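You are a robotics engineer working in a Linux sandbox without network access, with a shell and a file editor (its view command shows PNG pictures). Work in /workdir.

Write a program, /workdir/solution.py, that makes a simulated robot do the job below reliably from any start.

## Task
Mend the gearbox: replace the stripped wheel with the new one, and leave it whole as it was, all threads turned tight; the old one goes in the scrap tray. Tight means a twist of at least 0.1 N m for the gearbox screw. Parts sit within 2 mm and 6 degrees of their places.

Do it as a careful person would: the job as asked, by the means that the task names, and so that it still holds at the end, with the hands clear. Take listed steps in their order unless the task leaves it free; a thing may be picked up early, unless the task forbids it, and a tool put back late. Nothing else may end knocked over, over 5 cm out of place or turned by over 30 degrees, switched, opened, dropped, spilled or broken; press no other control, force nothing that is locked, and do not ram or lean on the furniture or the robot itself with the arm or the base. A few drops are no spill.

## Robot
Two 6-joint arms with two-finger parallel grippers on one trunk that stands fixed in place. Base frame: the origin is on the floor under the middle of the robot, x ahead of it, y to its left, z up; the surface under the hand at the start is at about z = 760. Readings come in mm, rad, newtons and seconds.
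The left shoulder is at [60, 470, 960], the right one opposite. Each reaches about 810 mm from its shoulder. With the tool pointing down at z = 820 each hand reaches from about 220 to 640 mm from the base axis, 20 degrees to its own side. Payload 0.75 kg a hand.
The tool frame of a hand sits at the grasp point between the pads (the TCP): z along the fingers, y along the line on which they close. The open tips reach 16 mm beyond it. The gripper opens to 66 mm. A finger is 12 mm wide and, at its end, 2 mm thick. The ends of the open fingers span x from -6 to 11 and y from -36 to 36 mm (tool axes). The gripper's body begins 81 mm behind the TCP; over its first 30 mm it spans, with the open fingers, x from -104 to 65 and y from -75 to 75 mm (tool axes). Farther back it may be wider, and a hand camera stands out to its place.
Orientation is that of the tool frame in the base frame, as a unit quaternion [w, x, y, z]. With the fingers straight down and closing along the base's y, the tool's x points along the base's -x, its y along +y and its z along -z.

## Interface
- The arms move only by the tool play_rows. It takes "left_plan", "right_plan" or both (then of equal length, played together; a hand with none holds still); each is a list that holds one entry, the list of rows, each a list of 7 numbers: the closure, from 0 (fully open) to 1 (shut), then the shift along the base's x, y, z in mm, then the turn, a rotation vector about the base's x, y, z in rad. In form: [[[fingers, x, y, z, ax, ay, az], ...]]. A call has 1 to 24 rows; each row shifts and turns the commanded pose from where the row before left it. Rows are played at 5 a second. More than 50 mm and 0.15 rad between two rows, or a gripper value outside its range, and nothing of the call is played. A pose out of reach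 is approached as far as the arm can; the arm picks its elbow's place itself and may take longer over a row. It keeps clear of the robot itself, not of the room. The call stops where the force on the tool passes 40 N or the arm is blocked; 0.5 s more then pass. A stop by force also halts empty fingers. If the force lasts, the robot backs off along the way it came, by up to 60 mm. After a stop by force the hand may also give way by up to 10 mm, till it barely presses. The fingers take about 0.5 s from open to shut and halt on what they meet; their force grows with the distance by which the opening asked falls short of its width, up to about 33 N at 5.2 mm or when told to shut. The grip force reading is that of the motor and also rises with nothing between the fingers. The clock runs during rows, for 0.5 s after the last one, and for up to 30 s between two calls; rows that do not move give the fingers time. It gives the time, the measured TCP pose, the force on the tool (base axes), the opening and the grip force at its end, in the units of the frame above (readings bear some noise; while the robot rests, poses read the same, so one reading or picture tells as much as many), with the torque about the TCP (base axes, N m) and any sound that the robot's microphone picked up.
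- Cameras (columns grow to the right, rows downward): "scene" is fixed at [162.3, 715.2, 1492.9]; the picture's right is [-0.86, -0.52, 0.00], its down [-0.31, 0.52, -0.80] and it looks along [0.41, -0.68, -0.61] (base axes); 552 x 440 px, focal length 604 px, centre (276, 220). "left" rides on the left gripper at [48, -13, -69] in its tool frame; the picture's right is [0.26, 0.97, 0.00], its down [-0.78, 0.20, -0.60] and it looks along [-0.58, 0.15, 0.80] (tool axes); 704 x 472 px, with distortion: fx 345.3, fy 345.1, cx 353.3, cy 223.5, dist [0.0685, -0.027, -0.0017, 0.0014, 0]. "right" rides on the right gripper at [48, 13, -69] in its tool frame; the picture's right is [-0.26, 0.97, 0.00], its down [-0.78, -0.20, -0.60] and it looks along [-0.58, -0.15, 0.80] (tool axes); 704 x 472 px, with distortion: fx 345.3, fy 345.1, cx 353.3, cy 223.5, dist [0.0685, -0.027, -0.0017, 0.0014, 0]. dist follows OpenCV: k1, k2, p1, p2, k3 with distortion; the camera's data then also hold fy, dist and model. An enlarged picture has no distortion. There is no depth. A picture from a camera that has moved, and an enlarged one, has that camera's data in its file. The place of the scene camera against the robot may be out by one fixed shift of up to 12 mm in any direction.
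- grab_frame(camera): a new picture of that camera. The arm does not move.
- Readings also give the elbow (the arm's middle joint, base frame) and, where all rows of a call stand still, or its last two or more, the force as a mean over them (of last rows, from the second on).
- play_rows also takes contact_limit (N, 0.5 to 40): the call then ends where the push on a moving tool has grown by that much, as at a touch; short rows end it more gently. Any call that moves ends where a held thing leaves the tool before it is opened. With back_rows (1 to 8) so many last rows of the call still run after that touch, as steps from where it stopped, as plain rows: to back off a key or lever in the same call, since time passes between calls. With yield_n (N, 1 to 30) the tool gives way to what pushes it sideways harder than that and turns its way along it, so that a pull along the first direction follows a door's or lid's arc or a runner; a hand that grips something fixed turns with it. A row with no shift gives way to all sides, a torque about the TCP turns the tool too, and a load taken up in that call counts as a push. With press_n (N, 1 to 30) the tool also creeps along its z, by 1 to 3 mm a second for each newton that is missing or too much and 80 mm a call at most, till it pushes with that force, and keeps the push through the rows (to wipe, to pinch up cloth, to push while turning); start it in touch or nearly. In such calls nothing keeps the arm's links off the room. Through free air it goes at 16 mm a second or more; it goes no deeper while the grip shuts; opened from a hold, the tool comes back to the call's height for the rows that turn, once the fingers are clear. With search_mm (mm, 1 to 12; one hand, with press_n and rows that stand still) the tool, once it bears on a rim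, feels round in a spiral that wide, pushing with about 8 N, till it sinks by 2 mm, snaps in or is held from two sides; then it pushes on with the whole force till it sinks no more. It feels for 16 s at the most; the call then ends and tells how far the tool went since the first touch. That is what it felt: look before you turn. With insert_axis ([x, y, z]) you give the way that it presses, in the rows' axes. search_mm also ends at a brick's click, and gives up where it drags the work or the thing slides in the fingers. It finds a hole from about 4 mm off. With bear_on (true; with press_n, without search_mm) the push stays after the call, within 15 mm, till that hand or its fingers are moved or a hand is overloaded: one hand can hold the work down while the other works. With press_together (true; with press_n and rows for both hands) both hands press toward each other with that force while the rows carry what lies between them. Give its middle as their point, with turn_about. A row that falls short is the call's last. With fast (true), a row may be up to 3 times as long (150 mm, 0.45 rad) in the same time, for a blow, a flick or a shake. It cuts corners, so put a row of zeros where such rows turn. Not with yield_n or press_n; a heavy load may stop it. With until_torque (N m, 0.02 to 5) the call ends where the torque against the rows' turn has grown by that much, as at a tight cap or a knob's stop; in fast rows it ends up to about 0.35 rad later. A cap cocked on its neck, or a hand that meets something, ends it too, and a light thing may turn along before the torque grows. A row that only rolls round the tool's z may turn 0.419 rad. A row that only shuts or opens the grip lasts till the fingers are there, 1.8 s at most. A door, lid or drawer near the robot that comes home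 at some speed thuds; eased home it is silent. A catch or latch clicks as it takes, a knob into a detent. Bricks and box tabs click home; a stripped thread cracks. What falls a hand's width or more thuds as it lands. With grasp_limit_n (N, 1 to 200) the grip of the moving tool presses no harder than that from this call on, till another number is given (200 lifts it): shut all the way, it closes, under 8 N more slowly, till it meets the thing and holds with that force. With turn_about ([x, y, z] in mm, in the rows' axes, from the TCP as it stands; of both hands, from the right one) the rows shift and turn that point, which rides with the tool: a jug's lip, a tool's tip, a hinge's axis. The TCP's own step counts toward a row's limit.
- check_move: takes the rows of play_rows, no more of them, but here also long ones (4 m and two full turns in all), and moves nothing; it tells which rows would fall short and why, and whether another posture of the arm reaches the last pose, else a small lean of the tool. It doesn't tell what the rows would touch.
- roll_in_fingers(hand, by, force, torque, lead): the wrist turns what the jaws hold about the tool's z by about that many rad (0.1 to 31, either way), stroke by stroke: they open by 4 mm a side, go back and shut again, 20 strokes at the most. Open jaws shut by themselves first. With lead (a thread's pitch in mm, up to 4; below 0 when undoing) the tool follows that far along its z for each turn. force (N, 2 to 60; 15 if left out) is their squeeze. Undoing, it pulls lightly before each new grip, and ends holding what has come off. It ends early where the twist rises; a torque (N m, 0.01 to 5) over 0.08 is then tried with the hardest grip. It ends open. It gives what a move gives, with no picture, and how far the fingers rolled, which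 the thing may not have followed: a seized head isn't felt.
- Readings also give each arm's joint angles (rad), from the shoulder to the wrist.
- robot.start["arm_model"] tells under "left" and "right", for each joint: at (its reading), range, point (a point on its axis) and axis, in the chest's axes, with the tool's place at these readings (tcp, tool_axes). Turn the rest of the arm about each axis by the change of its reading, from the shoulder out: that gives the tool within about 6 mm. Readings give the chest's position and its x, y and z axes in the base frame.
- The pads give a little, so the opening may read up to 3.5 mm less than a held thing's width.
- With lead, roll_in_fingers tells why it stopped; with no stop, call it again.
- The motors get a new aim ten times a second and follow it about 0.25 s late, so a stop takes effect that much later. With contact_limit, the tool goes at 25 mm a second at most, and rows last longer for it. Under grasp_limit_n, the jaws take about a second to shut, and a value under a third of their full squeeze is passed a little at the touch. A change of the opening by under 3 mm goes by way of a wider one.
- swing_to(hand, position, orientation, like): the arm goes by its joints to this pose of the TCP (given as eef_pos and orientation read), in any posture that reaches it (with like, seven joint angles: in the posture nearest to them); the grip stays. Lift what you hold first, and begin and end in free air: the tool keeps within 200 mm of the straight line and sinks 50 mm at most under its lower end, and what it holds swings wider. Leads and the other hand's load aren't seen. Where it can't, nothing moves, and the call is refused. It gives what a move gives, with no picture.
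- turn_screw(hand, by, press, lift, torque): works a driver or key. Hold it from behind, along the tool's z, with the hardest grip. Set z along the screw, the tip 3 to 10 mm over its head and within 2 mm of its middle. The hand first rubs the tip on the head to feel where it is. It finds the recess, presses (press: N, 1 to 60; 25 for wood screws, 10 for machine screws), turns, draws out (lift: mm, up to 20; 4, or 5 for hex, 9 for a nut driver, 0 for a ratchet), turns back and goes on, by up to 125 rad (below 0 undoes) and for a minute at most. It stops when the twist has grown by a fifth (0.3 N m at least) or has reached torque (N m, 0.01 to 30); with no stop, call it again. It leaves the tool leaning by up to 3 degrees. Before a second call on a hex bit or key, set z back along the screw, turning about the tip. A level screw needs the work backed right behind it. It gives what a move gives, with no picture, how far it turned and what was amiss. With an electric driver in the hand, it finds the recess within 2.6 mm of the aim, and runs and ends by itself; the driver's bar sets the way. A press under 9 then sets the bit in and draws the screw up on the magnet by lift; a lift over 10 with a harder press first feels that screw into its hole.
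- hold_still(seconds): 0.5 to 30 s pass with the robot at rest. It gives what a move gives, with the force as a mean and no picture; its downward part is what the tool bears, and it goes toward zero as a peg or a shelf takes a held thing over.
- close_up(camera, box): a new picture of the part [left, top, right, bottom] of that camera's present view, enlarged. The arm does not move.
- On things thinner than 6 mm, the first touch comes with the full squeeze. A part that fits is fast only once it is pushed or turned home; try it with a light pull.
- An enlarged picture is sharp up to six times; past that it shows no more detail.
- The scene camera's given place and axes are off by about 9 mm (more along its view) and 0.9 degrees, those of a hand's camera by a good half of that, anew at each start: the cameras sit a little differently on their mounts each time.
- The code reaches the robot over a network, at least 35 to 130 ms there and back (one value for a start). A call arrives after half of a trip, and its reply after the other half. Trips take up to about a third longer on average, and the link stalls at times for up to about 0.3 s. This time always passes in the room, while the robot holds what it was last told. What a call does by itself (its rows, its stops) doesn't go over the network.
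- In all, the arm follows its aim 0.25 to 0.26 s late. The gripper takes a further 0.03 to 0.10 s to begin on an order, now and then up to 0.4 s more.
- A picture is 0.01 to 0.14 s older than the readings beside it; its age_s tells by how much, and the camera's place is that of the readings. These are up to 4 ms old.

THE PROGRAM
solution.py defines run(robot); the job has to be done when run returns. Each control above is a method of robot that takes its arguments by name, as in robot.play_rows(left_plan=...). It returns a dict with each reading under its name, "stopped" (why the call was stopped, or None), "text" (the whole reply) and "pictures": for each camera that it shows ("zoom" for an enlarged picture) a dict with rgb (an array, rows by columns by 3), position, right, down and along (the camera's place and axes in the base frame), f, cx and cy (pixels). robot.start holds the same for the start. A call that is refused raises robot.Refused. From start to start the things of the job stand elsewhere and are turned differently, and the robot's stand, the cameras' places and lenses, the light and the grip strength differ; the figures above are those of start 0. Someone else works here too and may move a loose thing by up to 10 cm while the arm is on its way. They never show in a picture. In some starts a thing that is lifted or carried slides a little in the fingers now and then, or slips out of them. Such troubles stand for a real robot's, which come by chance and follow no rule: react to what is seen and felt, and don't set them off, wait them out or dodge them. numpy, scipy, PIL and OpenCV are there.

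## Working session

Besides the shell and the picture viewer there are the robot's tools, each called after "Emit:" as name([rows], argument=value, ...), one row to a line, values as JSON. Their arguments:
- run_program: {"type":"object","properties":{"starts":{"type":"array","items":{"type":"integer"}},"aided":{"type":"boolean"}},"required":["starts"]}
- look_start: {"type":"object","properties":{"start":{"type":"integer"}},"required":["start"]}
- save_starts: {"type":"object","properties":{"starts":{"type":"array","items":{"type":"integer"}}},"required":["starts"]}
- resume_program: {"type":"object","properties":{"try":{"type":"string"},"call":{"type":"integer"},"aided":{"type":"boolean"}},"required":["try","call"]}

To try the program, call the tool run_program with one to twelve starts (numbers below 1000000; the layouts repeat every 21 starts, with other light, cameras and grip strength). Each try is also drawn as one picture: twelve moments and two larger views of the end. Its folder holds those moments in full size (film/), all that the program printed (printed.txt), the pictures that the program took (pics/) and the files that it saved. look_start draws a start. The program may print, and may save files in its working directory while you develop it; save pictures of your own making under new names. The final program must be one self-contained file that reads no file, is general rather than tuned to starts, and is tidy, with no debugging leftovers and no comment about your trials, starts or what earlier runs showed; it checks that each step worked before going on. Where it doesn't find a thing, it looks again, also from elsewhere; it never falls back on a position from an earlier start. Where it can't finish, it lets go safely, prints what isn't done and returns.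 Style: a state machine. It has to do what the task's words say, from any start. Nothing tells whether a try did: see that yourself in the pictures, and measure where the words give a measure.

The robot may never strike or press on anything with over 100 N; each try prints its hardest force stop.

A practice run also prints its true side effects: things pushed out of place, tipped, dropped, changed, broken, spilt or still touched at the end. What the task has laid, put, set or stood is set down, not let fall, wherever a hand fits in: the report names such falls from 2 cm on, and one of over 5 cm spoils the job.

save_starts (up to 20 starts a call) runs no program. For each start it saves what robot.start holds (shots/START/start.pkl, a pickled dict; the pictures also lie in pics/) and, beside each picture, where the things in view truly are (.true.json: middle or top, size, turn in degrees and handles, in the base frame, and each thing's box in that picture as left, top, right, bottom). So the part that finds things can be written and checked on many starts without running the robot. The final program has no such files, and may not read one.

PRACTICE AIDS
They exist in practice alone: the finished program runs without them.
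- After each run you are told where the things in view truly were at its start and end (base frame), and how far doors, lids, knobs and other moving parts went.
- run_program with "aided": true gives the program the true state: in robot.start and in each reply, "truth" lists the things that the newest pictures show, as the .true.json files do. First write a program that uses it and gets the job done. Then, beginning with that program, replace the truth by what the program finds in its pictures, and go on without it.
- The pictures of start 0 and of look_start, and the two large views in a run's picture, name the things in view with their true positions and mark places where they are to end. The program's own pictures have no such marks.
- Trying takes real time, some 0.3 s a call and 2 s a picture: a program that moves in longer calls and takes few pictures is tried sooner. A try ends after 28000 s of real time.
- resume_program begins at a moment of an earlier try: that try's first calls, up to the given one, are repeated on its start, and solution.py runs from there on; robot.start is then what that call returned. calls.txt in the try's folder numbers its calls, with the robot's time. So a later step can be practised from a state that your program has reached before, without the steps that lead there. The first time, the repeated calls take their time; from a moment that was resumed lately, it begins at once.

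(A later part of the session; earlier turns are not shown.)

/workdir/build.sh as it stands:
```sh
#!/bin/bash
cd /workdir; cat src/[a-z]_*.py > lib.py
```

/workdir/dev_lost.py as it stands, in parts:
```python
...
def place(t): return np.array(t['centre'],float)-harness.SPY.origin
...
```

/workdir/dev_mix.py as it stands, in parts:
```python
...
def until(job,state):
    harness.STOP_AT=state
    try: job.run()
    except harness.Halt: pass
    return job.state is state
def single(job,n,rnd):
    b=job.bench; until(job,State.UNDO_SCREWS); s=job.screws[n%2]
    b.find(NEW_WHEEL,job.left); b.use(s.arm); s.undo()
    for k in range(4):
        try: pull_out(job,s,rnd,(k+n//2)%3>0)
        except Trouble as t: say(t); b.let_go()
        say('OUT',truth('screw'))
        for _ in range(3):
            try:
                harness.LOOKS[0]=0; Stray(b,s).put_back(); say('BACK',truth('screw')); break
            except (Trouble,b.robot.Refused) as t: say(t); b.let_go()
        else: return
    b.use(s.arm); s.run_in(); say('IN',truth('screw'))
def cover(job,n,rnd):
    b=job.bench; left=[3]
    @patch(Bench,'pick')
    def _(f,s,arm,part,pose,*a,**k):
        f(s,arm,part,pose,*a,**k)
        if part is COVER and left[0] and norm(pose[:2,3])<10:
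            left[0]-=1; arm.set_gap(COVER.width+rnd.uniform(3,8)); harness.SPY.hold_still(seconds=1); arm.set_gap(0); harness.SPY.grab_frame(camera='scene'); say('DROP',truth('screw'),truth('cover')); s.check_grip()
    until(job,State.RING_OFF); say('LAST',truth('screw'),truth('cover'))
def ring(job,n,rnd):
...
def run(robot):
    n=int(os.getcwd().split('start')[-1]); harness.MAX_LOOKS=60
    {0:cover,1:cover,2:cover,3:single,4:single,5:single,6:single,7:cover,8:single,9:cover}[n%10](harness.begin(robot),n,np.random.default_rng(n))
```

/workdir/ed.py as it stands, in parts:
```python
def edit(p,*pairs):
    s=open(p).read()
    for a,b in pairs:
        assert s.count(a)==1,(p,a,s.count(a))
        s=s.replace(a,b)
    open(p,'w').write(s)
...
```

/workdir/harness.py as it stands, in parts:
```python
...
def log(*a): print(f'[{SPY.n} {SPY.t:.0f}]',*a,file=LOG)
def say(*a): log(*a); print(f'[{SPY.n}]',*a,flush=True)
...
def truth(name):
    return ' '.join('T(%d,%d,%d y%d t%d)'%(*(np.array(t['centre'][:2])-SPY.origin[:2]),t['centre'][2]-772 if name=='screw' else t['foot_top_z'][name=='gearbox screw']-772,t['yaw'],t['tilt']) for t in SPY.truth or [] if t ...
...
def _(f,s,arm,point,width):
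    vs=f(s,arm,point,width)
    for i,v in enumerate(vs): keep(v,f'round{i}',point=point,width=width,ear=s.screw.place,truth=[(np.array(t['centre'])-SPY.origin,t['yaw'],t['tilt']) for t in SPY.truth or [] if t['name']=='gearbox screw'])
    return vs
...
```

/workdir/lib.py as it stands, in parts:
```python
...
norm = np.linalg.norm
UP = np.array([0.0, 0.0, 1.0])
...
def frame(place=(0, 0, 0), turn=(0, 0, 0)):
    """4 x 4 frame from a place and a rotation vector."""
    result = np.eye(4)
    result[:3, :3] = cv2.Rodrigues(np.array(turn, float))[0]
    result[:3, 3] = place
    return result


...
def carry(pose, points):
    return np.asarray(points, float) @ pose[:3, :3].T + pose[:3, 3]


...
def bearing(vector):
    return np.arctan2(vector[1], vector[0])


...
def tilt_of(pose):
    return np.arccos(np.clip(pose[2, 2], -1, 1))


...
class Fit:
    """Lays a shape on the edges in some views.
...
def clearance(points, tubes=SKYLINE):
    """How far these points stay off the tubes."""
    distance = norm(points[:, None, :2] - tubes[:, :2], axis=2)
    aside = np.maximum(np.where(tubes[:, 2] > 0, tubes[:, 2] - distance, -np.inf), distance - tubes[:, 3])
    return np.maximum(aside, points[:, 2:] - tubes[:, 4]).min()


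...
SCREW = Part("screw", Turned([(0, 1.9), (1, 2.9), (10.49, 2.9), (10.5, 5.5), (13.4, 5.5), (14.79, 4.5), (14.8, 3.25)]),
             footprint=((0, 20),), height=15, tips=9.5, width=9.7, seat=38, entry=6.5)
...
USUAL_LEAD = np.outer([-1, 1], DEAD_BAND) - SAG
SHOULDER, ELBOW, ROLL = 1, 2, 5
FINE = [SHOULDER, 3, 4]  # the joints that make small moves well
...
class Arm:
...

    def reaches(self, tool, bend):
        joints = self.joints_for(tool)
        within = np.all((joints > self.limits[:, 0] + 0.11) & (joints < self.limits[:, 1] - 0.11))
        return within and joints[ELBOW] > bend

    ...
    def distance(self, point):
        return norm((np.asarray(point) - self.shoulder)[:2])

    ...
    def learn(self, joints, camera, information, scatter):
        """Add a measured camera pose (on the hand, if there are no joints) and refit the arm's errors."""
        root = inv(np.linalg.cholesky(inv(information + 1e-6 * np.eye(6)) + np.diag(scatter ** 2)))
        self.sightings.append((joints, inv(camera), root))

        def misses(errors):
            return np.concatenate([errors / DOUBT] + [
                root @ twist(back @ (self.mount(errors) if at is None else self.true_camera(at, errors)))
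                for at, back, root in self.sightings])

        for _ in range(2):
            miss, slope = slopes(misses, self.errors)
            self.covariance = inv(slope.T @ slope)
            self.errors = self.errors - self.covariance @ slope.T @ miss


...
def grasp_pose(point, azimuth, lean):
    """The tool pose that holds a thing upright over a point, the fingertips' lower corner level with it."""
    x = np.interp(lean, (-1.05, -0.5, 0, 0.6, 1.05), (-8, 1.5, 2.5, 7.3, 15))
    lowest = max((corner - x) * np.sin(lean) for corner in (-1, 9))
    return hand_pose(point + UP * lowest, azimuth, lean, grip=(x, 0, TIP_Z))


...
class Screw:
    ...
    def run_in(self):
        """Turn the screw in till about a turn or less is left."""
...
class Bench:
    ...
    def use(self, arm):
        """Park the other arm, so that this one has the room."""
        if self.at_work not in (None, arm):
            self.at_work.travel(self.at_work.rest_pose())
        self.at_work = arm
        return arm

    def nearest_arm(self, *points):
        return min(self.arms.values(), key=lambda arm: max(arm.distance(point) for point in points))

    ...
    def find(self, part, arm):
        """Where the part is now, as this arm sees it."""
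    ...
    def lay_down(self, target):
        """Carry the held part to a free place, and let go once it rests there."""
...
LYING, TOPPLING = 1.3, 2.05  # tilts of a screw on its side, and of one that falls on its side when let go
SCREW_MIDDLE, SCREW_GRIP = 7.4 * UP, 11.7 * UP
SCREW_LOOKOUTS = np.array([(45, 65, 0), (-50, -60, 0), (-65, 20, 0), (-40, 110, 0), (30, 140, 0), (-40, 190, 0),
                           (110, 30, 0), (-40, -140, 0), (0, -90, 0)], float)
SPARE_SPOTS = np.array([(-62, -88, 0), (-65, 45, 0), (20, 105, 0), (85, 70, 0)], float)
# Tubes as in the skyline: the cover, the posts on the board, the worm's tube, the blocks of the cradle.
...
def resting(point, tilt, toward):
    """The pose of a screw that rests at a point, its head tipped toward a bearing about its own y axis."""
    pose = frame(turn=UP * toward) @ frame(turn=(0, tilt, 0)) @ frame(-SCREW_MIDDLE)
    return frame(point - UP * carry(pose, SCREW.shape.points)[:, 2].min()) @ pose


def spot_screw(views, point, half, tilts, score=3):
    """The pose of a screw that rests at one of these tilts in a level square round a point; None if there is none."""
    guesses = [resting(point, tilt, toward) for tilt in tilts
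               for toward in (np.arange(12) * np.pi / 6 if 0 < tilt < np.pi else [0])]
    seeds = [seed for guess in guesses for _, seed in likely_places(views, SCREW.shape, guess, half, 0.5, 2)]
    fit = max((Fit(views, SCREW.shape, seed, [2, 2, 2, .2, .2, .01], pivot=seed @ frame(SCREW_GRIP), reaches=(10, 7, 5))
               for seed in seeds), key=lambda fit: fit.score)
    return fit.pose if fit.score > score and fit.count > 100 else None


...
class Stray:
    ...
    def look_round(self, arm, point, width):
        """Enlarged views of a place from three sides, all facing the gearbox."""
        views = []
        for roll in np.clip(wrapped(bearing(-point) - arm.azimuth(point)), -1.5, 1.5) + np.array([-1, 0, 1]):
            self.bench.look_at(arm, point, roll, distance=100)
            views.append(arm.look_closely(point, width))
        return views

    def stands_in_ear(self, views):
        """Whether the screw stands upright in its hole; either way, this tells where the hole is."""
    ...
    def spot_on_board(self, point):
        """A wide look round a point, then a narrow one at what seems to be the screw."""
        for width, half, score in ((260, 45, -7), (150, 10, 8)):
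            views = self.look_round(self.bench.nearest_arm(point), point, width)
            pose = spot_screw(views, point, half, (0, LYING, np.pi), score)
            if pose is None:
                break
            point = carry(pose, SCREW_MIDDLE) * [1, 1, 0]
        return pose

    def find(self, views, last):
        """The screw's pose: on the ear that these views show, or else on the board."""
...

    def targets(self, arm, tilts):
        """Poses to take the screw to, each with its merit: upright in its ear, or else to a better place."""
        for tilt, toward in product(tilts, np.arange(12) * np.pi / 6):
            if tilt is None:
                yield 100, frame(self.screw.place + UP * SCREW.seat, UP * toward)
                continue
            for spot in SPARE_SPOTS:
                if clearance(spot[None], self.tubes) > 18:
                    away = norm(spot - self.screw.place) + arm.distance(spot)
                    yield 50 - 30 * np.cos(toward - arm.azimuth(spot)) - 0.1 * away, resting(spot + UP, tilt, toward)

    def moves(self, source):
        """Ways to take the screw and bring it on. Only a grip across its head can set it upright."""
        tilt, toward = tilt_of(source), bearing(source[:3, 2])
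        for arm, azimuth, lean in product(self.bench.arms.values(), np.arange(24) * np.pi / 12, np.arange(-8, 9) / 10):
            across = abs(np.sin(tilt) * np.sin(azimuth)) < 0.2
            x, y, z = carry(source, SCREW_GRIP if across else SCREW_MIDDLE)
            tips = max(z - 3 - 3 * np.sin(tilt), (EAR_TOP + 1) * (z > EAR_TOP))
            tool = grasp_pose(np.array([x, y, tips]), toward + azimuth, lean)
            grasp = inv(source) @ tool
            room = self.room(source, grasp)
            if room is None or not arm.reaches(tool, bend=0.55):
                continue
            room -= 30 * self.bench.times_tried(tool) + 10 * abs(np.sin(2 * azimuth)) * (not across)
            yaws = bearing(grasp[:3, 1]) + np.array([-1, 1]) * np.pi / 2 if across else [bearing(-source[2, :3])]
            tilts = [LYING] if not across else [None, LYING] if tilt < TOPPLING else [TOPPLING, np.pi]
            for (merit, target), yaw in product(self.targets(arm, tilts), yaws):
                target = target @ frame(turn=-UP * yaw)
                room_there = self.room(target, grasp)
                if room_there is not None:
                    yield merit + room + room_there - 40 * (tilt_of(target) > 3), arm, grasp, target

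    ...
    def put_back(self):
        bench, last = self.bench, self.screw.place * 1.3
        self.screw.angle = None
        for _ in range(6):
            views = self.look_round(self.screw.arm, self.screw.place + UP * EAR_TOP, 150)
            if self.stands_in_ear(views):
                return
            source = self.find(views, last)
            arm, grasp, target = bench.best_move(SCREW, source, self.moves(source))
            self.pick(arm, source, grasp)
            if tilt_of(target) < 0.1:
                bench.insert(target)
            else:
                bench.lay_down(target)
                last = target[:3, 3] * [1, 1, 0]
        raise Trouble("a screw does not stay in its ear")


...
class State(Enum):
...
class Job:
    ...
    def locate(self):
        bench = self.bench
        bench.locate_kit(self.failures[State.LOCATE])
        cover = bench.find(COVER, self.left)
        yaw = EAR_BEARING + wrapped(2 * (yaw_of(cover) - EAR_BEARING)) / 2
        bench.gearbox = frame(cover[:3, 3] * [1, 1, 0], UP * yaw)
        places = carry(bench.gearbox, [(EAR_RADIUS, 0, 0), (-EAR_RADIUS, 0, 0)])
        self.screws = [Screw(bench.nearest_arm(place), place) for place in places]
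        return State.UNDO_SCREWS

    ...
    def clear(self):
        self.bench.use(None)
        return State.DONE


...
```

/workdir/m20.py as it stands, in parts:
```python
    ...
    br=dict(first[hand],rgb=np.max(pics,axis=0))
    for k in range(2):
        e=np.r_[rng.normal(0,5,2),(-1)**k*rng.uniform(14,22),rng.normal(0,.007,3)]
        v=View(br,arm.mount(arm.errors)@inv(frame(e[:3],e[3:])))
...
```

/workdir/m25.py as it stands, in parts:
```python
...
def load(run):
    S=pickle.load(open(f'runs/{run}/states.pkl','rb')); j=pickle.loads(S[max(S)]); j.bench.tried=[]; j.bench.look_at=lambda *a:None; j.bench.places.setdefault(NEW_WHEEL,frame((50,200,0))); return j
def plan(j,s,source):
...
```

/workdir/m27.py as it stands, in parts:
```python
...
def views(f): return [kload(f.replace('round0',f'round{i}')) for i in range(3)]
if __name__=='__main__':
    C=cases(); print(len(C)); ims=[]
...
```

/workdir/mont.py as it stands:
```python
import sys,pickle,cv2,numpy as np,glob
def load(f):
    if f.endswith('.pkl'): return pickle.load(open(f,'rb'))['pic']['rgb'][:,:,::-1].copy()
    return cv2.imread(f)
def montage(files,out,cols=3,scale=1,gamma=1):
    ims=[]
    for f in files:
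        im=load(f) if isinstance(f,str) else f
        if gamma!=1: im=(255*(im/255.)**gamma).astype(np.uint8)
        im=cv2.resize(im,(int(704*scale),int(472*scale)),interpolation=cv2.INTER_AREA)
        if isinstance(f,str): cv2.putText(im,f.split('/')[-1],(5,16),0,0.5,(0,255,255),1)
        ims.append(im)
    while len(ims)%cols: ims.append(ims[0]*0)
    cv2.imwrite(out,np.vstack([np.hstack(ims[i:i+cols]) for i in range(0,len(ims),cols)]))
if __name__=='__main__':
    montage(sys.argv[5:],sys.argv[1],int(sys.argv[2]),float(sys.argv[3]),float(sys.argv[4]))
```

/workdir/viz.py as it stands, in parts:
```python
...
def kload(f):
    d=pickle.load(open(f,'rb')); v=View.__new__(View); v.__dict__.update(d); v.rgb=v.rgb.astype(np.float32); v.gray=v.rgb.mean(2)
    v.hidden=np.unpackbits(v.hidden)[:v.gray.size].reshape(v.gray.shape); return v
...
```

```bash
cd /workdir && python3 -c "
import pickle,glob,numpy as np
s=pickle.load(open('shots/0/start.pkl','rb'))
print(s['arm_model']['left']['range'])
for d in sorted(glob.glob('runs/05[3-6]_start*/log.pkl')):
    L=pickle.load(open(d,'rb'))
    for n,name,k,r in L:
        if 'out of reach' in r['text']:
            h='left' if 'left_plan' in k else 'right'
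            t=[l for l in r['text'].split('\n') if 'out of reach' in l][0]
            print(d[5:17],n,h,r[h+'_joint angles'],r[h+'_eef_pos'],t[t.find('(row'):][:90])
" | head -30; sed -n 175,258p src/d_arm.py
```

```text
[[-3.05433, 3.05433], [-1.81514, 1.22173], [0.0, 0.0], [0.03491, 3.10669], [-3.05433, 3.05433], [-1.8326, 2.19911], [-3.05433, 3.05433]]
056_start184 246 left [0.553, 0.278, 0.0, 2.297, 1.059, 0.023, -0.843] [403.5, 252.8, 809.8] (row 8: the arm can't take that pose from this posture; short by 14.0 mm and 0.175 rad)
056_start184 247 left [0.553, 0.278, 0.0, 2.297, 1.14, 0.026, -0.899] [403.0, 252.1, 809.9] (row 1: the arm can't take that pose from this posture; short by 17.0 mm and 0.157 rad)
056_start184 289 left [0.555, 0.274, 0.0, 2.292, 1.107, 0.028, -0.85] [404.7, 250.6, 812.4] (row 10: the arm can't take that pose from this posture; short by 16.0 mm and 0.209 rad)
056_start185 273 left [0.986, 0.283, 0.0, 2.323, -1.145, 0.105, -1.726] [290.2, 156.8, 798.5] (row 2: the arm would meet the robot's body; short by 7.0 mm and 0.017 rad)
056_start185 492 left [0.922, 0.208, 0.0, 2.37, -2.073, 0.021, 1.742] [298.1, 162.8, 819.8] (row 12: joint 4 at its end (1 is at the shoulder); short by 18.0 mm and 0.349 rad)
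056_start185 601 left [0.841, 0.101, 0.0, 2.372, 3.054, 0.129, 2.498] [336.9, 156.7, 877.0] (row 8: joint 4 at its end (1 is at the shoulder); short by 10.0 mm and 0.419 rad)
056_start185 602 left [0.84, 0.103, 0.0, 2.36, 3.019, 0.105, 2.618] [338.0, 155.9, 877.6] (row 2: joint 4 at its end (1 is at the shoulder); short by 10.0 mm and 0.279 rad)
056_start189 386 right [0.894, 0.723, 0.0, 1.234, 0.051, 1.183, -2.63] [379.8, -57.8, 833.5] (row 1: the arm can't take that pose from this posture; short by 0.0 mm and 0.07 rad)

    def trace(self, path, gap=None, learn=0.0):
        """Move along a path of joints; each joint's command leads it by what its friction takes."""
        commands, here, last_way = [], self.joints, np.zeros(6)
        middle, half = self.lead.mean(axis=0), (self.lead[1] - self.lead[0]) / 2
        for joints in path:
            if np.isscalar(joints):
                commands.append(joints)
                continue
            way = np.clip((joints - here) / 0.005, -1, 1)
            way = np.where((np.abs(way) < 1) & (way * last_way >= 0) & last_way.any(), last_way, way)
            if np.abs(way - last_way).max() > 0.9:
                commands.append(self.forward(here + middle + 0.8 * half * way)[0])
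            commands.append(self.forward(joints + middle + half * way)[0])
            here, last_way = joints, way
        stopped = self.play(commands, gap)
        if learn and not stopped and here[ELBOW] > 0.3:
            miss = np.clip(here - self.joints, -0.01, 0.01) * (np.abs(last_way) == 1)
            self.lead += learn * miss * (0.8 + 0.2 * np.outer([-1, 1], last_way))
            self.lead = np.clip(self.lead, USUAL_LEAD - 0.02, USUAL_LEAD + 0.02)
        return stopped

    def swing_to(self, joints):
        """Go to these joints by an absolute order, after which the commanded pose is known exactly."""
        joints = joints + self.lead.mean(axis=0)
        aim = self.forward(joints)[0]
        x, y, z, w = Rotation.from_matrix(aim[:3, :3]).as_quat().tolist()
        try:
            self.take(self.robot.swing_to(hand=self.name, position=aim[:3, 3].tolist(), orientation=[w, x, y, z],
                                          like=np.insert(joints, 2, 0).tolist()))
        except self.robot.Refused:
            return
        self.aim = aim
        if self.reply["stopped"]:
            self.aim = self.forward(self.joints + self.lead.mean(axis=0))[0]
            raise Trouble(f"the {self.name} arm was stopped: {self.reply['stopped']}")

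    def set_gap(self, gap):
        self.play([gap])

    def lifted(self, joints, height):
        """These joints with the shoulder raised till the tool is at least that high."""
        joints = joints.copy()
        for _ in range(4):
            tool = self.true_tool(joints, self.errors)
            joints[SHOULDER] -= max(height - tool[2, 3], 0) / norm((tool[:3, 3] - self.shoulder)[:2])
        return joints

    def travel(self, tool, gap=None, above=0.0):
        """Go to a pose, or a little above it, by way of the free air over the kit."""
        begin, goal, here = self.joints, self.nudged(self.joints_for(tool), UP * above), self.tool
        height = min(TRAVEL_HEIGHT, max(here[2, 3], tool[2, 3] + above) + norm((tool - here)[:2, 3]) / 2)
        count = int(np.abs((goal - begin) * [14, 14, 10, 9, 9, 3]).max()) + 1
        over = [self.lifted(begin + (goal - begin) * k / count, height) for k in range(count + 1)]
        if here[2, 3] < height - 15:
            self.go(over[:1])
        self.swing_to(self.joints)
        self.go(over[1:] + [goal], gap=gap, learn=0.6)

    def go(self, path, **options):
        stopped = self.trace(path, **options)
        if stopped:
            raise Trouble(f"the {self.name} arm was stopped: {stopped}")

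    def glide(self, *tools, **options):
        """Go through these poses in straight lines."""
        self.go([self.joints_for(tool) for tool in tools], **options)

    def miss(self, tool):
        """The way from the fingertips to where they are in that pose."""
        return carry(tool, TIP) - carry(self.tool, TIP)

    def run_up(self, tool, rise):
        """A path that comes down on a pose from that shift above it, each joint always from the same side."""
        goal = self.joints_for(tool)
        above = self.nudged(goal, rise)
        aside = above.copy()
        aside[EARLY] -= 0.012
        return [aside, above, goal]

    def is_at(self, tool, within):
        """Whether the fingertips are within so many mm of that pose, along each of the tool's axes."""
        return np.all(np.abs(self.miss(tool) @ tool[:3, :3]) < within)
```

```bash
cd /workdir && cat > m30.py <<'E'
from viz import *
import glob,sys,lib
from multiprocessing import Pool
FITS=[]
old=Fit.__init__
def init(s,*a,**k): old(s,*a,**k); FITS.append(s)
Fit.__init__=init
def scaled(v,k):
    if k==1: return v
    size=(int(round(v.size[0]*k)),int(round(v.size[1]*k))); kk=np.array(size)/v.size
    v.rgb=cv2.resize(v.rgb,size,interpolation=cv2.INTER_AREA); v.gray=v.rgb.mean(2); v.hidden=cv2.resize(v.hidden,size,interpolation=cv2.INTER_NEAREST)
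    v.focal=v.focal*kk; v.centre=(v.centre+.5)*kk-.5; v.size=np.array(size); return v
def cases():
    out=[]; seen=set()
    for f in sorted(glob.glob('runs/05[56]_start*/k*_round0.pkl')):
        v=kload(f); p=v.point
        if v.width!=150: continue
        ear=p[2]>10
        tr=[t for t in v.truth if np.abs(t[0][:2]-p[:2]).max()<16 and (t[0][2]>30)==ear]
        if ear and tr and tr[0][2]<10: continue
        key=(f.split('/')[1][-3:],ear,tuple((p[:2]/15).round()),tuple(tr[0][0]) if tr else None)
        if key in seen: continue
        seen.add(key); out.append((f,ear,tr[0] if tr else None))
    return out
def one(c):
    f,ear,t=c; s=f[7:8]+f[14:23]+(' ear ' if ear else ' brd ')+('t%3d'%t[2] if t else 'none')
    for W in ((150,260) if ear else (260,)):
        vs=[scaled(kload(f.replace('round0',f'round{i}')),150/W) for i in range(3)]; v=vs[0]; FITS.clear()
        spot_screw(vs,v.point-UP*2,14,(0,.6,1.15)) if ear else spot_screw(vs,v.point,10,(0,LYING,np.pi))
        x=max(FITS,key=lambda x:x.score)
        s+=' | W%d sc %4.0f t%3.0f n%d'%(W,x.score,np.degrees(tilt_of(x.pose)),x.count)+(' err %.1f'%norm(carry(x.pose,SCREW_MIDDLE)-t[0]) if t else '')
    return s
if __name__=='__main__':
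    C=cases(); print(len(C))
    with Pool(2) as P:
        for s in sorted(P.map(one,C,1),key=lambda s:s[11:19]): print(s)
E
export OMP_NUM_THREADS=1 OPENBLAS_NUM_THREADS=1; time timeout 400 python3 m30.py
```

```text
77
6180/k0477 brd none | W260 sc  -25 t 82 n195
6180/k0913 brd none | W260 sc   -7 t176 n200
6183/k0530 brd none | W260 sc  -16 t176 n177
6183/k0709 brd none | W260 sc   -8 t172 n183
6183/k0759 brd none | W260 sc  -42 t 78 n143
6183/k0872 brd none | W260 sc  -31 t 76 n137
6183/k0912 brd none | W260 sc   -9 t178 n210
6184/k0945 brd none | W260 sc  -14 t 91 n206
6185/k0341 brd none | W260 sc  -26 t176 n175
6188/k0192 brd none | W260 sc  -12 t 77 n223
6188/k0781 brd none | W260 sc  -23 t 85 n167
6188/k1018 brd none | W260 sc  -15 t173 n191
6188/k1083 brd none | W260 sc  -15 t 72 n227
6186/k0356 brd t  0 | W260 sc   32 t  2 n258 err 2.6
6186/k0524 brd t  0 | W260 sc   39 t  1 n283 err 1.2
6180/k0849 brd t 73 | W260 sc   16 t 70 n262 err 0.7
6180/k0605 brd t 74 | W260 sc   15 t 77 n286 err 0.9
6180/k0641 brd t 74 | W260 sc   78 t 77 n355 err 0.8
6182/k0522 brd t 74 | W260 sc   41 t 76 n304 err 0.3
6183/k0204 brd t 74 | W260 sc   66 t 77 n340 err 1.0
6183/k0414 brd t 74 | W260 sc   40 t 75 n309 err 0.5
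6184/k0981 brd t 74 | W260 sc   37 t 76 n305 err 0.6
6185/k0192 brd t 74 | W260 sc    7 t 79 n305 err 0.6
6185/k0269 brd t 74 | W260 sc   11 t 76 n277 err 1.1
6185/k0381 brd t 74 | W260 sc   15 t 75 n261 err 1.0
6186/k0259 brd t 74 | W260 sc   38 t 77 n333 err 1.1
6186/k0442 brd t 74 | W260 sc   48 t 77 n353 err 0.2
6186/k0622 brd t 74 | W260 sc   33 t 76 n341 err 0.4
6186/k0675 brd t 74 | W260 sc   32 t 75 n290 err 0.6
6186/k0793 brd t 74 | W260 sc   43 t 76 n344 err 1.2
6186/k0846 brd t 74 | W260 sc   24 t 79 n284 err 0.9
6186/k0899 brd t 74 | W260 sc    3 t174 n240 err 4.2
6188/k0353 brd t 74 | W260 sc    7 t 77 n281 err 1.9
6188/k0377 brd t 74 | W260 sc   60 t 77 n337 err 0.9
6188/k0430 brd t 74 | W260 sc   63 t 76 n337 err 0.9
6189/k0476 brd t 74 | W260 sc   59 t 75 n332 err 0.7
6183/k0298 brd t 75 | W260 sc   53 t 77 n329 err 1.7
6184/k0189 brd t 75 | W260 sc   51 t 77 n341 err 0.3
6184/k0243 brd t 75 | W260 sc   72 t 76 n362 err 0.5
6184/k0433 brd t 75 | W260 sc   61 t 76 n337 err 1.7
6184/k0486 brd t 75 | W260 sc   26 t 76 n294 err 0.6
6184/k0539 brd t 75 | W260 sc   45 t 75 n301 err 0.8
6184/k0717 brd t 75 | W260 sc   46 t 77 n332 err 0.9
6184/k0770 brd t 75 | W260 sc   15 t 76 n282 err 1.2
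6185/k0436 brd t 75 | W260 sc   46 t 75 n346 err 1.0
6185/k0489 brd t 75 | W260 sc   35 t 75 n294 err 0.4
6188/k0240 brd t 75 | W260 sc   57 t 77 n354 err 1.1
6188/k0627 brd t 75 | W260 sc   30 t 78 n286 err 2.1
6188/k0682 brd t 75 | W260 sc   41 t 75 n309 err 0.8
6186/k0202 brd t180 | W260 sc  102 t180 n342 err 0.6
6188/k0517 brd t180 | W260 sc   17 t177 n235 err 0.8
6188/k0572 brd t180 | W260 sc   50 t180 n272 err 1.8
5180/k0419 ear none | W150 sc  -24 t 72 n199 | W260 sc  -16 t 71 n184
5182/k0460 ear none | W150 sc  -26 t 58 n163 | W260 sc  -19 t 58 n189
5183/k0174 ear none | W150 sc  -23 t 70 n196 | W260 sc  -19 t 73 n205
5184/k0172 ear none | W150 sc  -10 t 70 n226 | W260 sc  -20 t 59 n195
5185/k0160 ear none | W150 sc  -33 t 36 n142 | W260 sc  -25 t 71 n200
5186/k0233 ear none | W150 sc  -11 t 65 n224 | W260 sc   -6 t 67 n235
5187/k0311 ear none | W150 sc  -21 t 62 n224 | W260 sc  -16 t 66 n208
5188/k0178 ear none | W150 sc  -23 t 65 n225 | W260 sc    7 t 73 n249
5189/k0328 ear none | W150 sc  -24 t 55 n204 | W260 sc  -19 t 67 n198
6180/k0569 ear none | W150 sc  -25 t 73 n228 | W260 sc  -17 t 71 n221
6189/k0452 ear none | W150 sc  -16 t 72 n242 | W260 sc   -7 t 63 n222
6184/k0631 ear t 41 | W150 sc   31 t 42 n330 err 1.3 | W260 sc   49 t 42 n345 err 1.3
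5189/k0297 ear t 42 | W150 sc   69 t 44 n359 err 0.5 | W260 sc   65 t 44 n346 err 0.3
6183/k0361 ear t 53 | W150 sc   15 t 59 n273 err 1.6 | W260 sc   16 t 58 n300 err 2.2
5186/k0171 ear t 54 | W150 sc   48 t 58 n316 err 1.0 | W260 sc   65 t 58 n345 err 0.9
6184/k0602 ear t 56 | W150 sc   21 t 72 n303 err 6.2 | W260 sc   23 t 72 n291 err 6.2
5180/k0357 ear t 64 | W150 sc   53 t 66 n332 err 0.6 | W260 sc   63 t 66 n342 err 0.6
6180/k0699 ear t 67 | W150 sc   22 t 71 n281 err 0.7 | W260 sc   34 t 71 n293 err 1.0
6187/k0308 ear t 67 | W150 sc   43 t 68 n326 err 0.9 | W260 sc   52 t 67 n340 err 0.9
6182/k0414 ear t 69 | W150 sc   36 t 72 n314 err 0.9 | W260 sc   40 t 71 n325 err 0.7
5187/k0282 ear t 70 | W150 sc   59 t 71 n358 err 0.7 | W260 sc   65 t 71 n350 err 0.7
6182/k0469 ear t 70 | W150 sc   26 t 70 n314 err 0.7 | W260 sc   33 t 69 n322 err 0.8
6189/k0421 ear t 71 | W150 sc   36 t 71 n320 err 0.7 | W260 sc   41 t 71 n321 err 0.8
6189/k0538 ear t 81 | W150 sc   12 t 75 n279 err 1.3 | W260 sc   60 t 83 n333 err 0.3
6180/k0339 ear t 83 | W150 sc    5 t 77 n256 err 1.5 | W260 sc   10 t 77 n256 err 1.4
real	3m38.468s
user	6m59.963s
sys	0m0.375s
```

```bash
cd /workdir && cmp solution.py solution_048.py && echo validated-in-place; python3 -c "
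import pickle,glob,numpy as np
for d in sorted(glob.glob('runs/04[5-9]_start*/log.pkl')+glob.glob('runs/05[0-4]_start*/log.pkl')):
    L=pickle.load(open(d,'rb'))
    print(d[5:17],len(L),[min(r[h+'_joint angles'][5] for n,name,k,r in L if h+'_joint angles' in r) for h in('left','right')],end='; ')
"; cat ed.py; grep -n "def grasp_pose" -B8 -A5 src/*.py; cat dev_chaos.py
```

```text
validated-in-place
046_start37/ 50 [0.457, 1.489]; 047_start50/ 436 [0.531, 0.852]; 047_start51/ 443 [0.269, 0.92]; 047_start52/ 461 [0.712, 0.885]; 047_start54/ 485 [0.497, 0.023]; 047_start56/ 490 [0.668, 0.55]; 047_start57/ 525 [0.592, 0.297]; 047_start58/ 480 [0.543, 0.714]; 047_start63/ 398 [0.757, 0.918]; 047_start64/ 524 [0.48, 0.737]; 047_start65/ 155 [1.482, 1.246]; 047_start67/ 484 [0.349, 0.674]; 047_start69/ 719 [0.435, 0.925]; 049_start126 443 [0.74, 0.876]; 049_start127 778 [0.487, 0.846]; 049_start128 788 [0.412, 0.871]; 049_start129 843 [0.527, 0.759]; 049_start130 875 [0.641, 0.4]; 049_start132 873 [0.485, 0.927]; 049_start133 426 [0.161, 0.867]; 049_start134 851 [0.552, 0.846]; 049_start135 954 [0.232, 0.935]; 049_start138 839 [0.342, 0.869]; 049_start139 333 [0.141, 1.299]; 049_start143 378 [0.482, 0.984]; 050_start147 219 [1.25, 1.147]; 050_start148 211 [1.323, 1.047]; 050_start149 197 [1.199, 1.068]; 050_start150 225 [0.991, 1.37]; 050_start152 216 [1.148, 1.384]; 050_start155 234 [0.948, 1.375]; 050_start157 235 [1.134, 1.37]; 050_start163 238 [0.946, 1.396]; 051_start149 156 [0.562, 0.923]; 052_start147 360 [0.845, 0.997]; 052_start148 262 [1.323, 0.927]; 052_start149 252 [1.192, 0.922]; 052_start150 286 [0.883, 1.374]; 052_start155 267 [0.848, 1.372]; 052_start157 304 [1.117, 1.375]; 052_start163 360 [0.119, 1.395]; 053_start157 141 [0.813, 0.759]; 054_start170 420 [0.894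, 1.079]; 054_start171 435 [0.791, 1.37]; 054_start172 463 [0.885, 1.047]; 054_start173 453 [0.929, 0.182]; 054_start174 245 [0.894, 1.218]; 054_start175 332 [0.784, 0.143]; 054_start176 360 [0.138, 1.377]; 054_start177 594 [0.106, 1.326]; 054_start178 605 [0.03, 1.375]; 054_start179 550 [0.328, 1.377]; def edit(p,*pairs):
    s=open(p).read()
    for a,b in pairs:
        assert s.count(a)==1,(p,a,s.count(a))
        s=s.replace(a,b)
    open(p,'w').write(s)
def cut(p,a,b,new=''):
    s=open(p).read(); assert s.count(a)==1,(a,s.count(a)); i=s.index(a); j=s.index(b,i); open(p,'w').write(s[:i]+new+s[j:])
src/d_arm.py-347-
src/d_arm.py-348-
src/d_arm.py-349-def hand_pose(point, azimuth, lean=0.0, roll=0.0, grip=(0, 0, 0)):
src/d_arm.py-350-    """The tool pose with its point `grip` at `point`, the fingers leaning out along the azimuth."""
src/d_arm.py-351-    leaning = frame(point, UP * azimuth) @ frame(turn=(0, -lean, 0))
src/d_arm.py-352-    return leaning @ frame(turn=UP * roll) @ TOOL_DOWN @ frame(-np.array(grip, float))
src/d_arm.py-353-
src/d_arm.py-354-
src/d_arm.py:355:def grasp_pose(point, azimuth, lean):
src/d_arm.py-356-    """The tool pose that holds a thing upright over a point, the fingertips' lower corner level with it."""
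src/d_arm.py-357-    x = np.interp(lean, (-1.05, -0.5, 0, 0.6, 1.05), (-8, 1.5, 2.5, 7.3, 15))
src/d_arm.py-358-    lowest = max((corner - x) * np.sin(lean) for corner in (-1, 9))
src/d_arm.py-359-    return hand_pose(point + UP * lowest, azimuth, lean, grip=(x, 0, TIP_Z))
src/d_arm.py-360-
import sys,os; sys.path.insert(0,'/workdir')
import harness
from lib import State
N=None
PLAN={65:{},69:{'new wheel':[.72]},
 50:{'cover':[.12,N,N,.62],'thrust ring':[.25,N,N,.6]},
 51:{'cover':[.3,N,N,.8],'new wheel':[.85]},
 52:{'thrust ring':[.12,N,N,.72],'new wheel':[.78]},
 54:{'cover':[.5],'stripped wheel':[.12],'new wheel':[.93]},
 56:{'thrust ring':[.4],'stripped wheel':[.22],'new wheel':[.68]},
 57:{'stripped wheel':[.35],'thrust ring':[N,.9],'cover':[N,.9]},
 58:{'thrust ring':[.52],'stripped wheel':[.48],'cover':[N,.4]},
 63:{'stripped wheel':[.6],'thrust ring':[N,.8],'cover':[N,.7]},
 64:{'cover':[.2],'stripped wheel':[.72],'new wheel':[.6]},
 67:{'cover':[.4],'stripped wheel':[.86],'thrust ring':[N,.55]}}
@harness.guarded
def run(robot):
    n=int(os.getcwd().split('start')[-1]); harness.DROPS=PLAN[n]; harness.MAX_LOOKS=16; harness.MAX_FAIL=9
    if n not in (65,69): harness.STOP_AT=State.DO_UP_SCREWS
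    harness.begin(robot).run()
```

```bash
cd /workdir && python3 - <<'E'
from ed import *
edit('src/d_arm.py',
("SHOULDER, ELBOW, ROLL = 1, 2, 5","SHOULDER, ELBOW, PITCH, ROLL = 1, 2, 4, 5"),
("""    def reaches(self, tool, bend):
""",'''    def reaches(self, tool, bend):
        """Whether the arm takes that pose with room in every joint, and with both elbow and wrist bent."""
'''),
("return within and joints[ELBOW] > bend","return within and joints[ELBOW] > bend and joints[PITCH] > 0.3"))
edit('src/g_strays.py',
("""SCREW_LOOKOUTS = np.array([(45, 65, 0), (-50, -60, 0), (-65, 20, 0), (-40, 110, 0), (30, 140, 0), (-40, 190, 0),
                           (110, 30, 0), (-40, -140, 0), (0, -90, 0)], float)
""","""SCREW_LOOKOUTS = np.array([(45, 65, 0), (-50, -60, 0), (-65, 20, 0), (-45, 95, 0), (15, 115, 0), (85, 105, 0),
                           (-40, 175, 0), (35, 185, 0), (110, 30, 0), (-50, -130, 0), (0, -95, 0)], float)
"""),
("def spot_screw(views, point, half, tilts, score=3):","def spot_screw(views, point, half, tilts, score=0):"),
('''        """A wide look round a point, then a narrow one at what seems to be the screw."""
        for width, half, score in ((260, 45, -7), (150, 10, 8)):
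            views = self.look_round(self.bench.nearest_arm(point), point, width)
''','''        """A look round about a point, then one straight at what seems to be the screw."""
        for half, score in ((45, -7), (10, 5)):
            views = self.look_round(self.bench.nearest_arm(point), point, 260)
'''),
('''    def targets(self, arm, tilts):
        """Poses to take the screw to, each with its merit: upright in its ear, or else to a better place."""
        for tilt, toward in product(tilts, np.arange(12) * np.pi / 6):
            if tilt is None:
                yield 100, frame(self.screw.place + UP * SCREW.seat, UP * toward)
                continue
            for spot in SPARE_SPOTS:
                if clearance(spot[None], self.tubes) > 18:
                    away = norm(spot - self.screw.place) + arm.distance(spot)
                    yield 50 - 30 * np.cos(toward - arm.azimuth(spot)) - 0.1 * away, resting(spot + UP, tilt, toward)
''','''    def targets(self, arm, source, tilt):
        """Poses at a tilt to take the screw to, each with its merit: upright in its ear, or else at a better place."""
        for toward in np.arange(12) * np.pi / 6:
            if tilt == 0:
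                yield 100, frame(self.screw.place + UP * SCREW.seat, UP * toward)
                continue
            for point in SPARE_SPOTS:
                free = clearance(point[None], self.tubes) > 18 and norm(point - source[:3, 3]) > 20
                if free and arm.reaches(grasp_pose(point, toward + np.pi, 0.6), bend=0.55):
                    away = norm(point - self.screw.place) + arm.distance(point)
                    yield 50 - 30 * np.cos(toward - arm.azimuth(point)) - 0.1 * away, resting(point + UP, tilt, toward)
'''),
('''        tilt, toward = tilt_of(source), bearing(source[:3, 2])
        for arm, azimuth, lean in product(self.bench.arms.values(), np.arange(24) * np.pi / 12, np.arange(-8, 9) / 10):
''','''        arms, tilt, toward = self.bench.arms.values(), tilt_of(source), bearing(source[:3, 2])
        targets = {(arm, to): list(self.targets(arm, source, to)) for arm in arms for to in (0, LYING, TOPPLING, np.pi)}
        for arm, azimuth, lean in product(arms, np.arange(24) * np.pi / 12, np.arange(-8, 9) / 10):
'''),
('''            tilts = [LYING] if not across else [None, LYING] if tilt < TOPPLING else [TOPPLING, np.pi]
            for (merit, target), yaw in product(self.targets(arm, tilts), yaws):
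''','''            tilts = [LYING] if not across else [0, LYING] if tilt < TOPPLING else [TOPPLING, np.pi]
            for (merit, target), yaw in product([entry for to in tilts for entry in targets[arm, to]], yaws):
'''),
('''        bench, last = self.bench, self.screw.place * 1.3
        self.screw.angle = None
''','''        bench = self.bench
        self.screw.angle = None
'''),
('''            if self.stands_in_ear(views):
                return
            source = self.find(views, last)
''','''            last = bench.places.pop(SCREW, frame(1.3 * self.screw.place))
            if self.stands_in_ear(views):
                return
            source = bench.places[SCREW] = self.find(views, last[:3, 3] * [1, 1, 0])
'''),
('''                bench.lay_down(target)
                last = target[:3, 3] * [1, 1, 0]
''','''                bench.lay_down(target)
'''))
E
./build.sh; awk 'length>120' lib.py; cat m25.py
```

```text
import sys,pickle,time
from viz import *
import harness; harness.log=lambda *a:None
def load(run):
    S=pickle.load(open(f'runs/{run}/states.pkl','rb')); j=pickle.loads(S[max(S)]); j.bench.tried=[]; j.bench.look_at=lambda *a:None; j.bench.places.setdefault(NEW_WHEEL,frame((50,200,0))); return j
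def plan(j,s,source):
    st=Stray(j.bench,s); out=[]; j.bench.at_work=s.arm
    for k in range(4):
        j.bench.tried=[]
        try: arm,g,t=j.bench.best_move(SCREW,source,st.moves(source))
        except Trouble: out.append('NONE'); break
        out.append('~'*int(abs(g[2,1])>.25)+'%s%.0f/%.1f>%.0f/%.1f%s'%(arm.name[0],np.degrees(np.pi-tilt_of(source@g)),arm.joints_for(source@g)[5],np.degrees(np.pi-tilt_of(t@g)),arm.joints_for(t@g)[5],'' if tilt_of(t)<.1 else '@(%.0f,%.0f t%.0f)'%(*t[:2,3],np.degrees(tilt_of(t)))))
        if tilt_of(t)<.1: break
        source=resting(carry(t,SCREW_MIDDLE)*[1,1,0],LYING if tilt_of(t)<3 else np.pi,bearing(t[:3,2]))
    return ' '.join(out)
if __name__=='__main__':
  for r in sys.argv[1:]:
    j=load('052_start'+r)
    for s in j.screws:
        t=time.time(); print(r,s.arm.name,s.place[:2],'dist %.0f'%s.arm.distance(s.place))
        p=s.place*1.4
        for name,src in [('lying%d'%a,resting(p,LYING,np.radians(a))) for a in (0,90,180,270)]+[('up',resting(p,0,0)),('near',resting(s.place+15*heading(bearing(s.place)+.8),0,0)),('near-',resting(s.place+15*heading(bearing(s.place)-1.2),0,0)),('lnear',resting(s.place+16*heading(bearing(s.place)+.5),LYING,bearing(s.place)+2)),('down',resting(p,np.pi,0))]+[('cock%d'%a,resting(s.place+UP*41+2*heading(bearing(s.place)+np.radians(a)),1.1,bearing(s.place)+np.radians(a))) for a in (0,100)]:
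            print('    ',name,plan(j,s,src))
        print('   %.0fs'%(time.time()-t))
```

```bash
cd /workdir && cat > m31.py <<'E'
from m25 import *
from builtins import print
r=sys.argv[1]; j=load('056_start'+r)
for s in j.screws:
    p=s.place*1.4
    for name,src in [('lying%d'%a,resting(p,LYING,np.radians(a))) for a in (60,240)]+[('down',resting(p,np.pi,0))]:
        print(r,s.arm.name,s.place[:2].round(),name,plan(j,s,src),flush=True)
E
export OMP_NUM_THREADS=1 OPENBLAS_NUM_THREADS=1; (timeout 130 python3 m31.py 185 & timeout 130 python3 m31.py 184; wait)
python3 - <<'E'
from ed import *
edit('dev_mix.py',("for k in range(4):\n        try: pull_out","for k in range(2):\n        try: pull_out"),
("until(job,State.RING_OFF); say('LAST'","until(job,None); say('LAST'"),("harness.MAX_LOOKS=60","harness.MAX_LOOKS=48; harness.MAX_FAIL=10"),("for _ in range(3):\n            try:","for _ in range(2):\n            try:"),("    b.use(s.arm); s.run_in(); say('IN',truth('screw'))\n",""))
E
```

```text
185 left [32. 45.] lying60 l29/1.2>46/-2.5
184 left [30. 47.] lying60 l29/1.1>46/-2.3
185 left [32. 45.] lying240 l17/1.4>17/0.5@(27,105 t74) l29/-1.4>46/-2.5
184 left [30. 47.] lying240 l17/-1.8>17/-2.7@(27,105 t74) l29/-1.5>46/-2.3
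185 left [32. 45.] down l34/-2.2>28/0.5@(27,105 t117) l29/-1.4>46/-2.5
184 left [30. 47.] down l34/-2.0>28/0.4@(27,105 t117) l29/-1.5>46/-2.3
185 left [-31. -45.] lying60 l11/-0.9>11/0.3@(-59,41 t74) l23/-2.0>52/2.2
185 left [-31. -45.] lying240 l34/2.3>40/-1.2
184 left [-32. -45.] lying60 l17/2.0>17/2.4@(-62,-95 t74) ~l17/1.3>17/1.3@(-65,38 t74) l29/1.2>46/2.1
184 left [-32. -45.] lying240 l34/2.3>40/-1.2
185 left [-31. -45.] down l34/2.2>28/0.5@(27,105 t117) l29/-1.4>46/2.0
184 left [-32. -45.] down l34/2.2>28/0.4@(27,105 t117) l29/-1.5>46/2.1
```

```bash
cd /workdir && cp dev_mix.py solution.py
```

```text
(no output)
```

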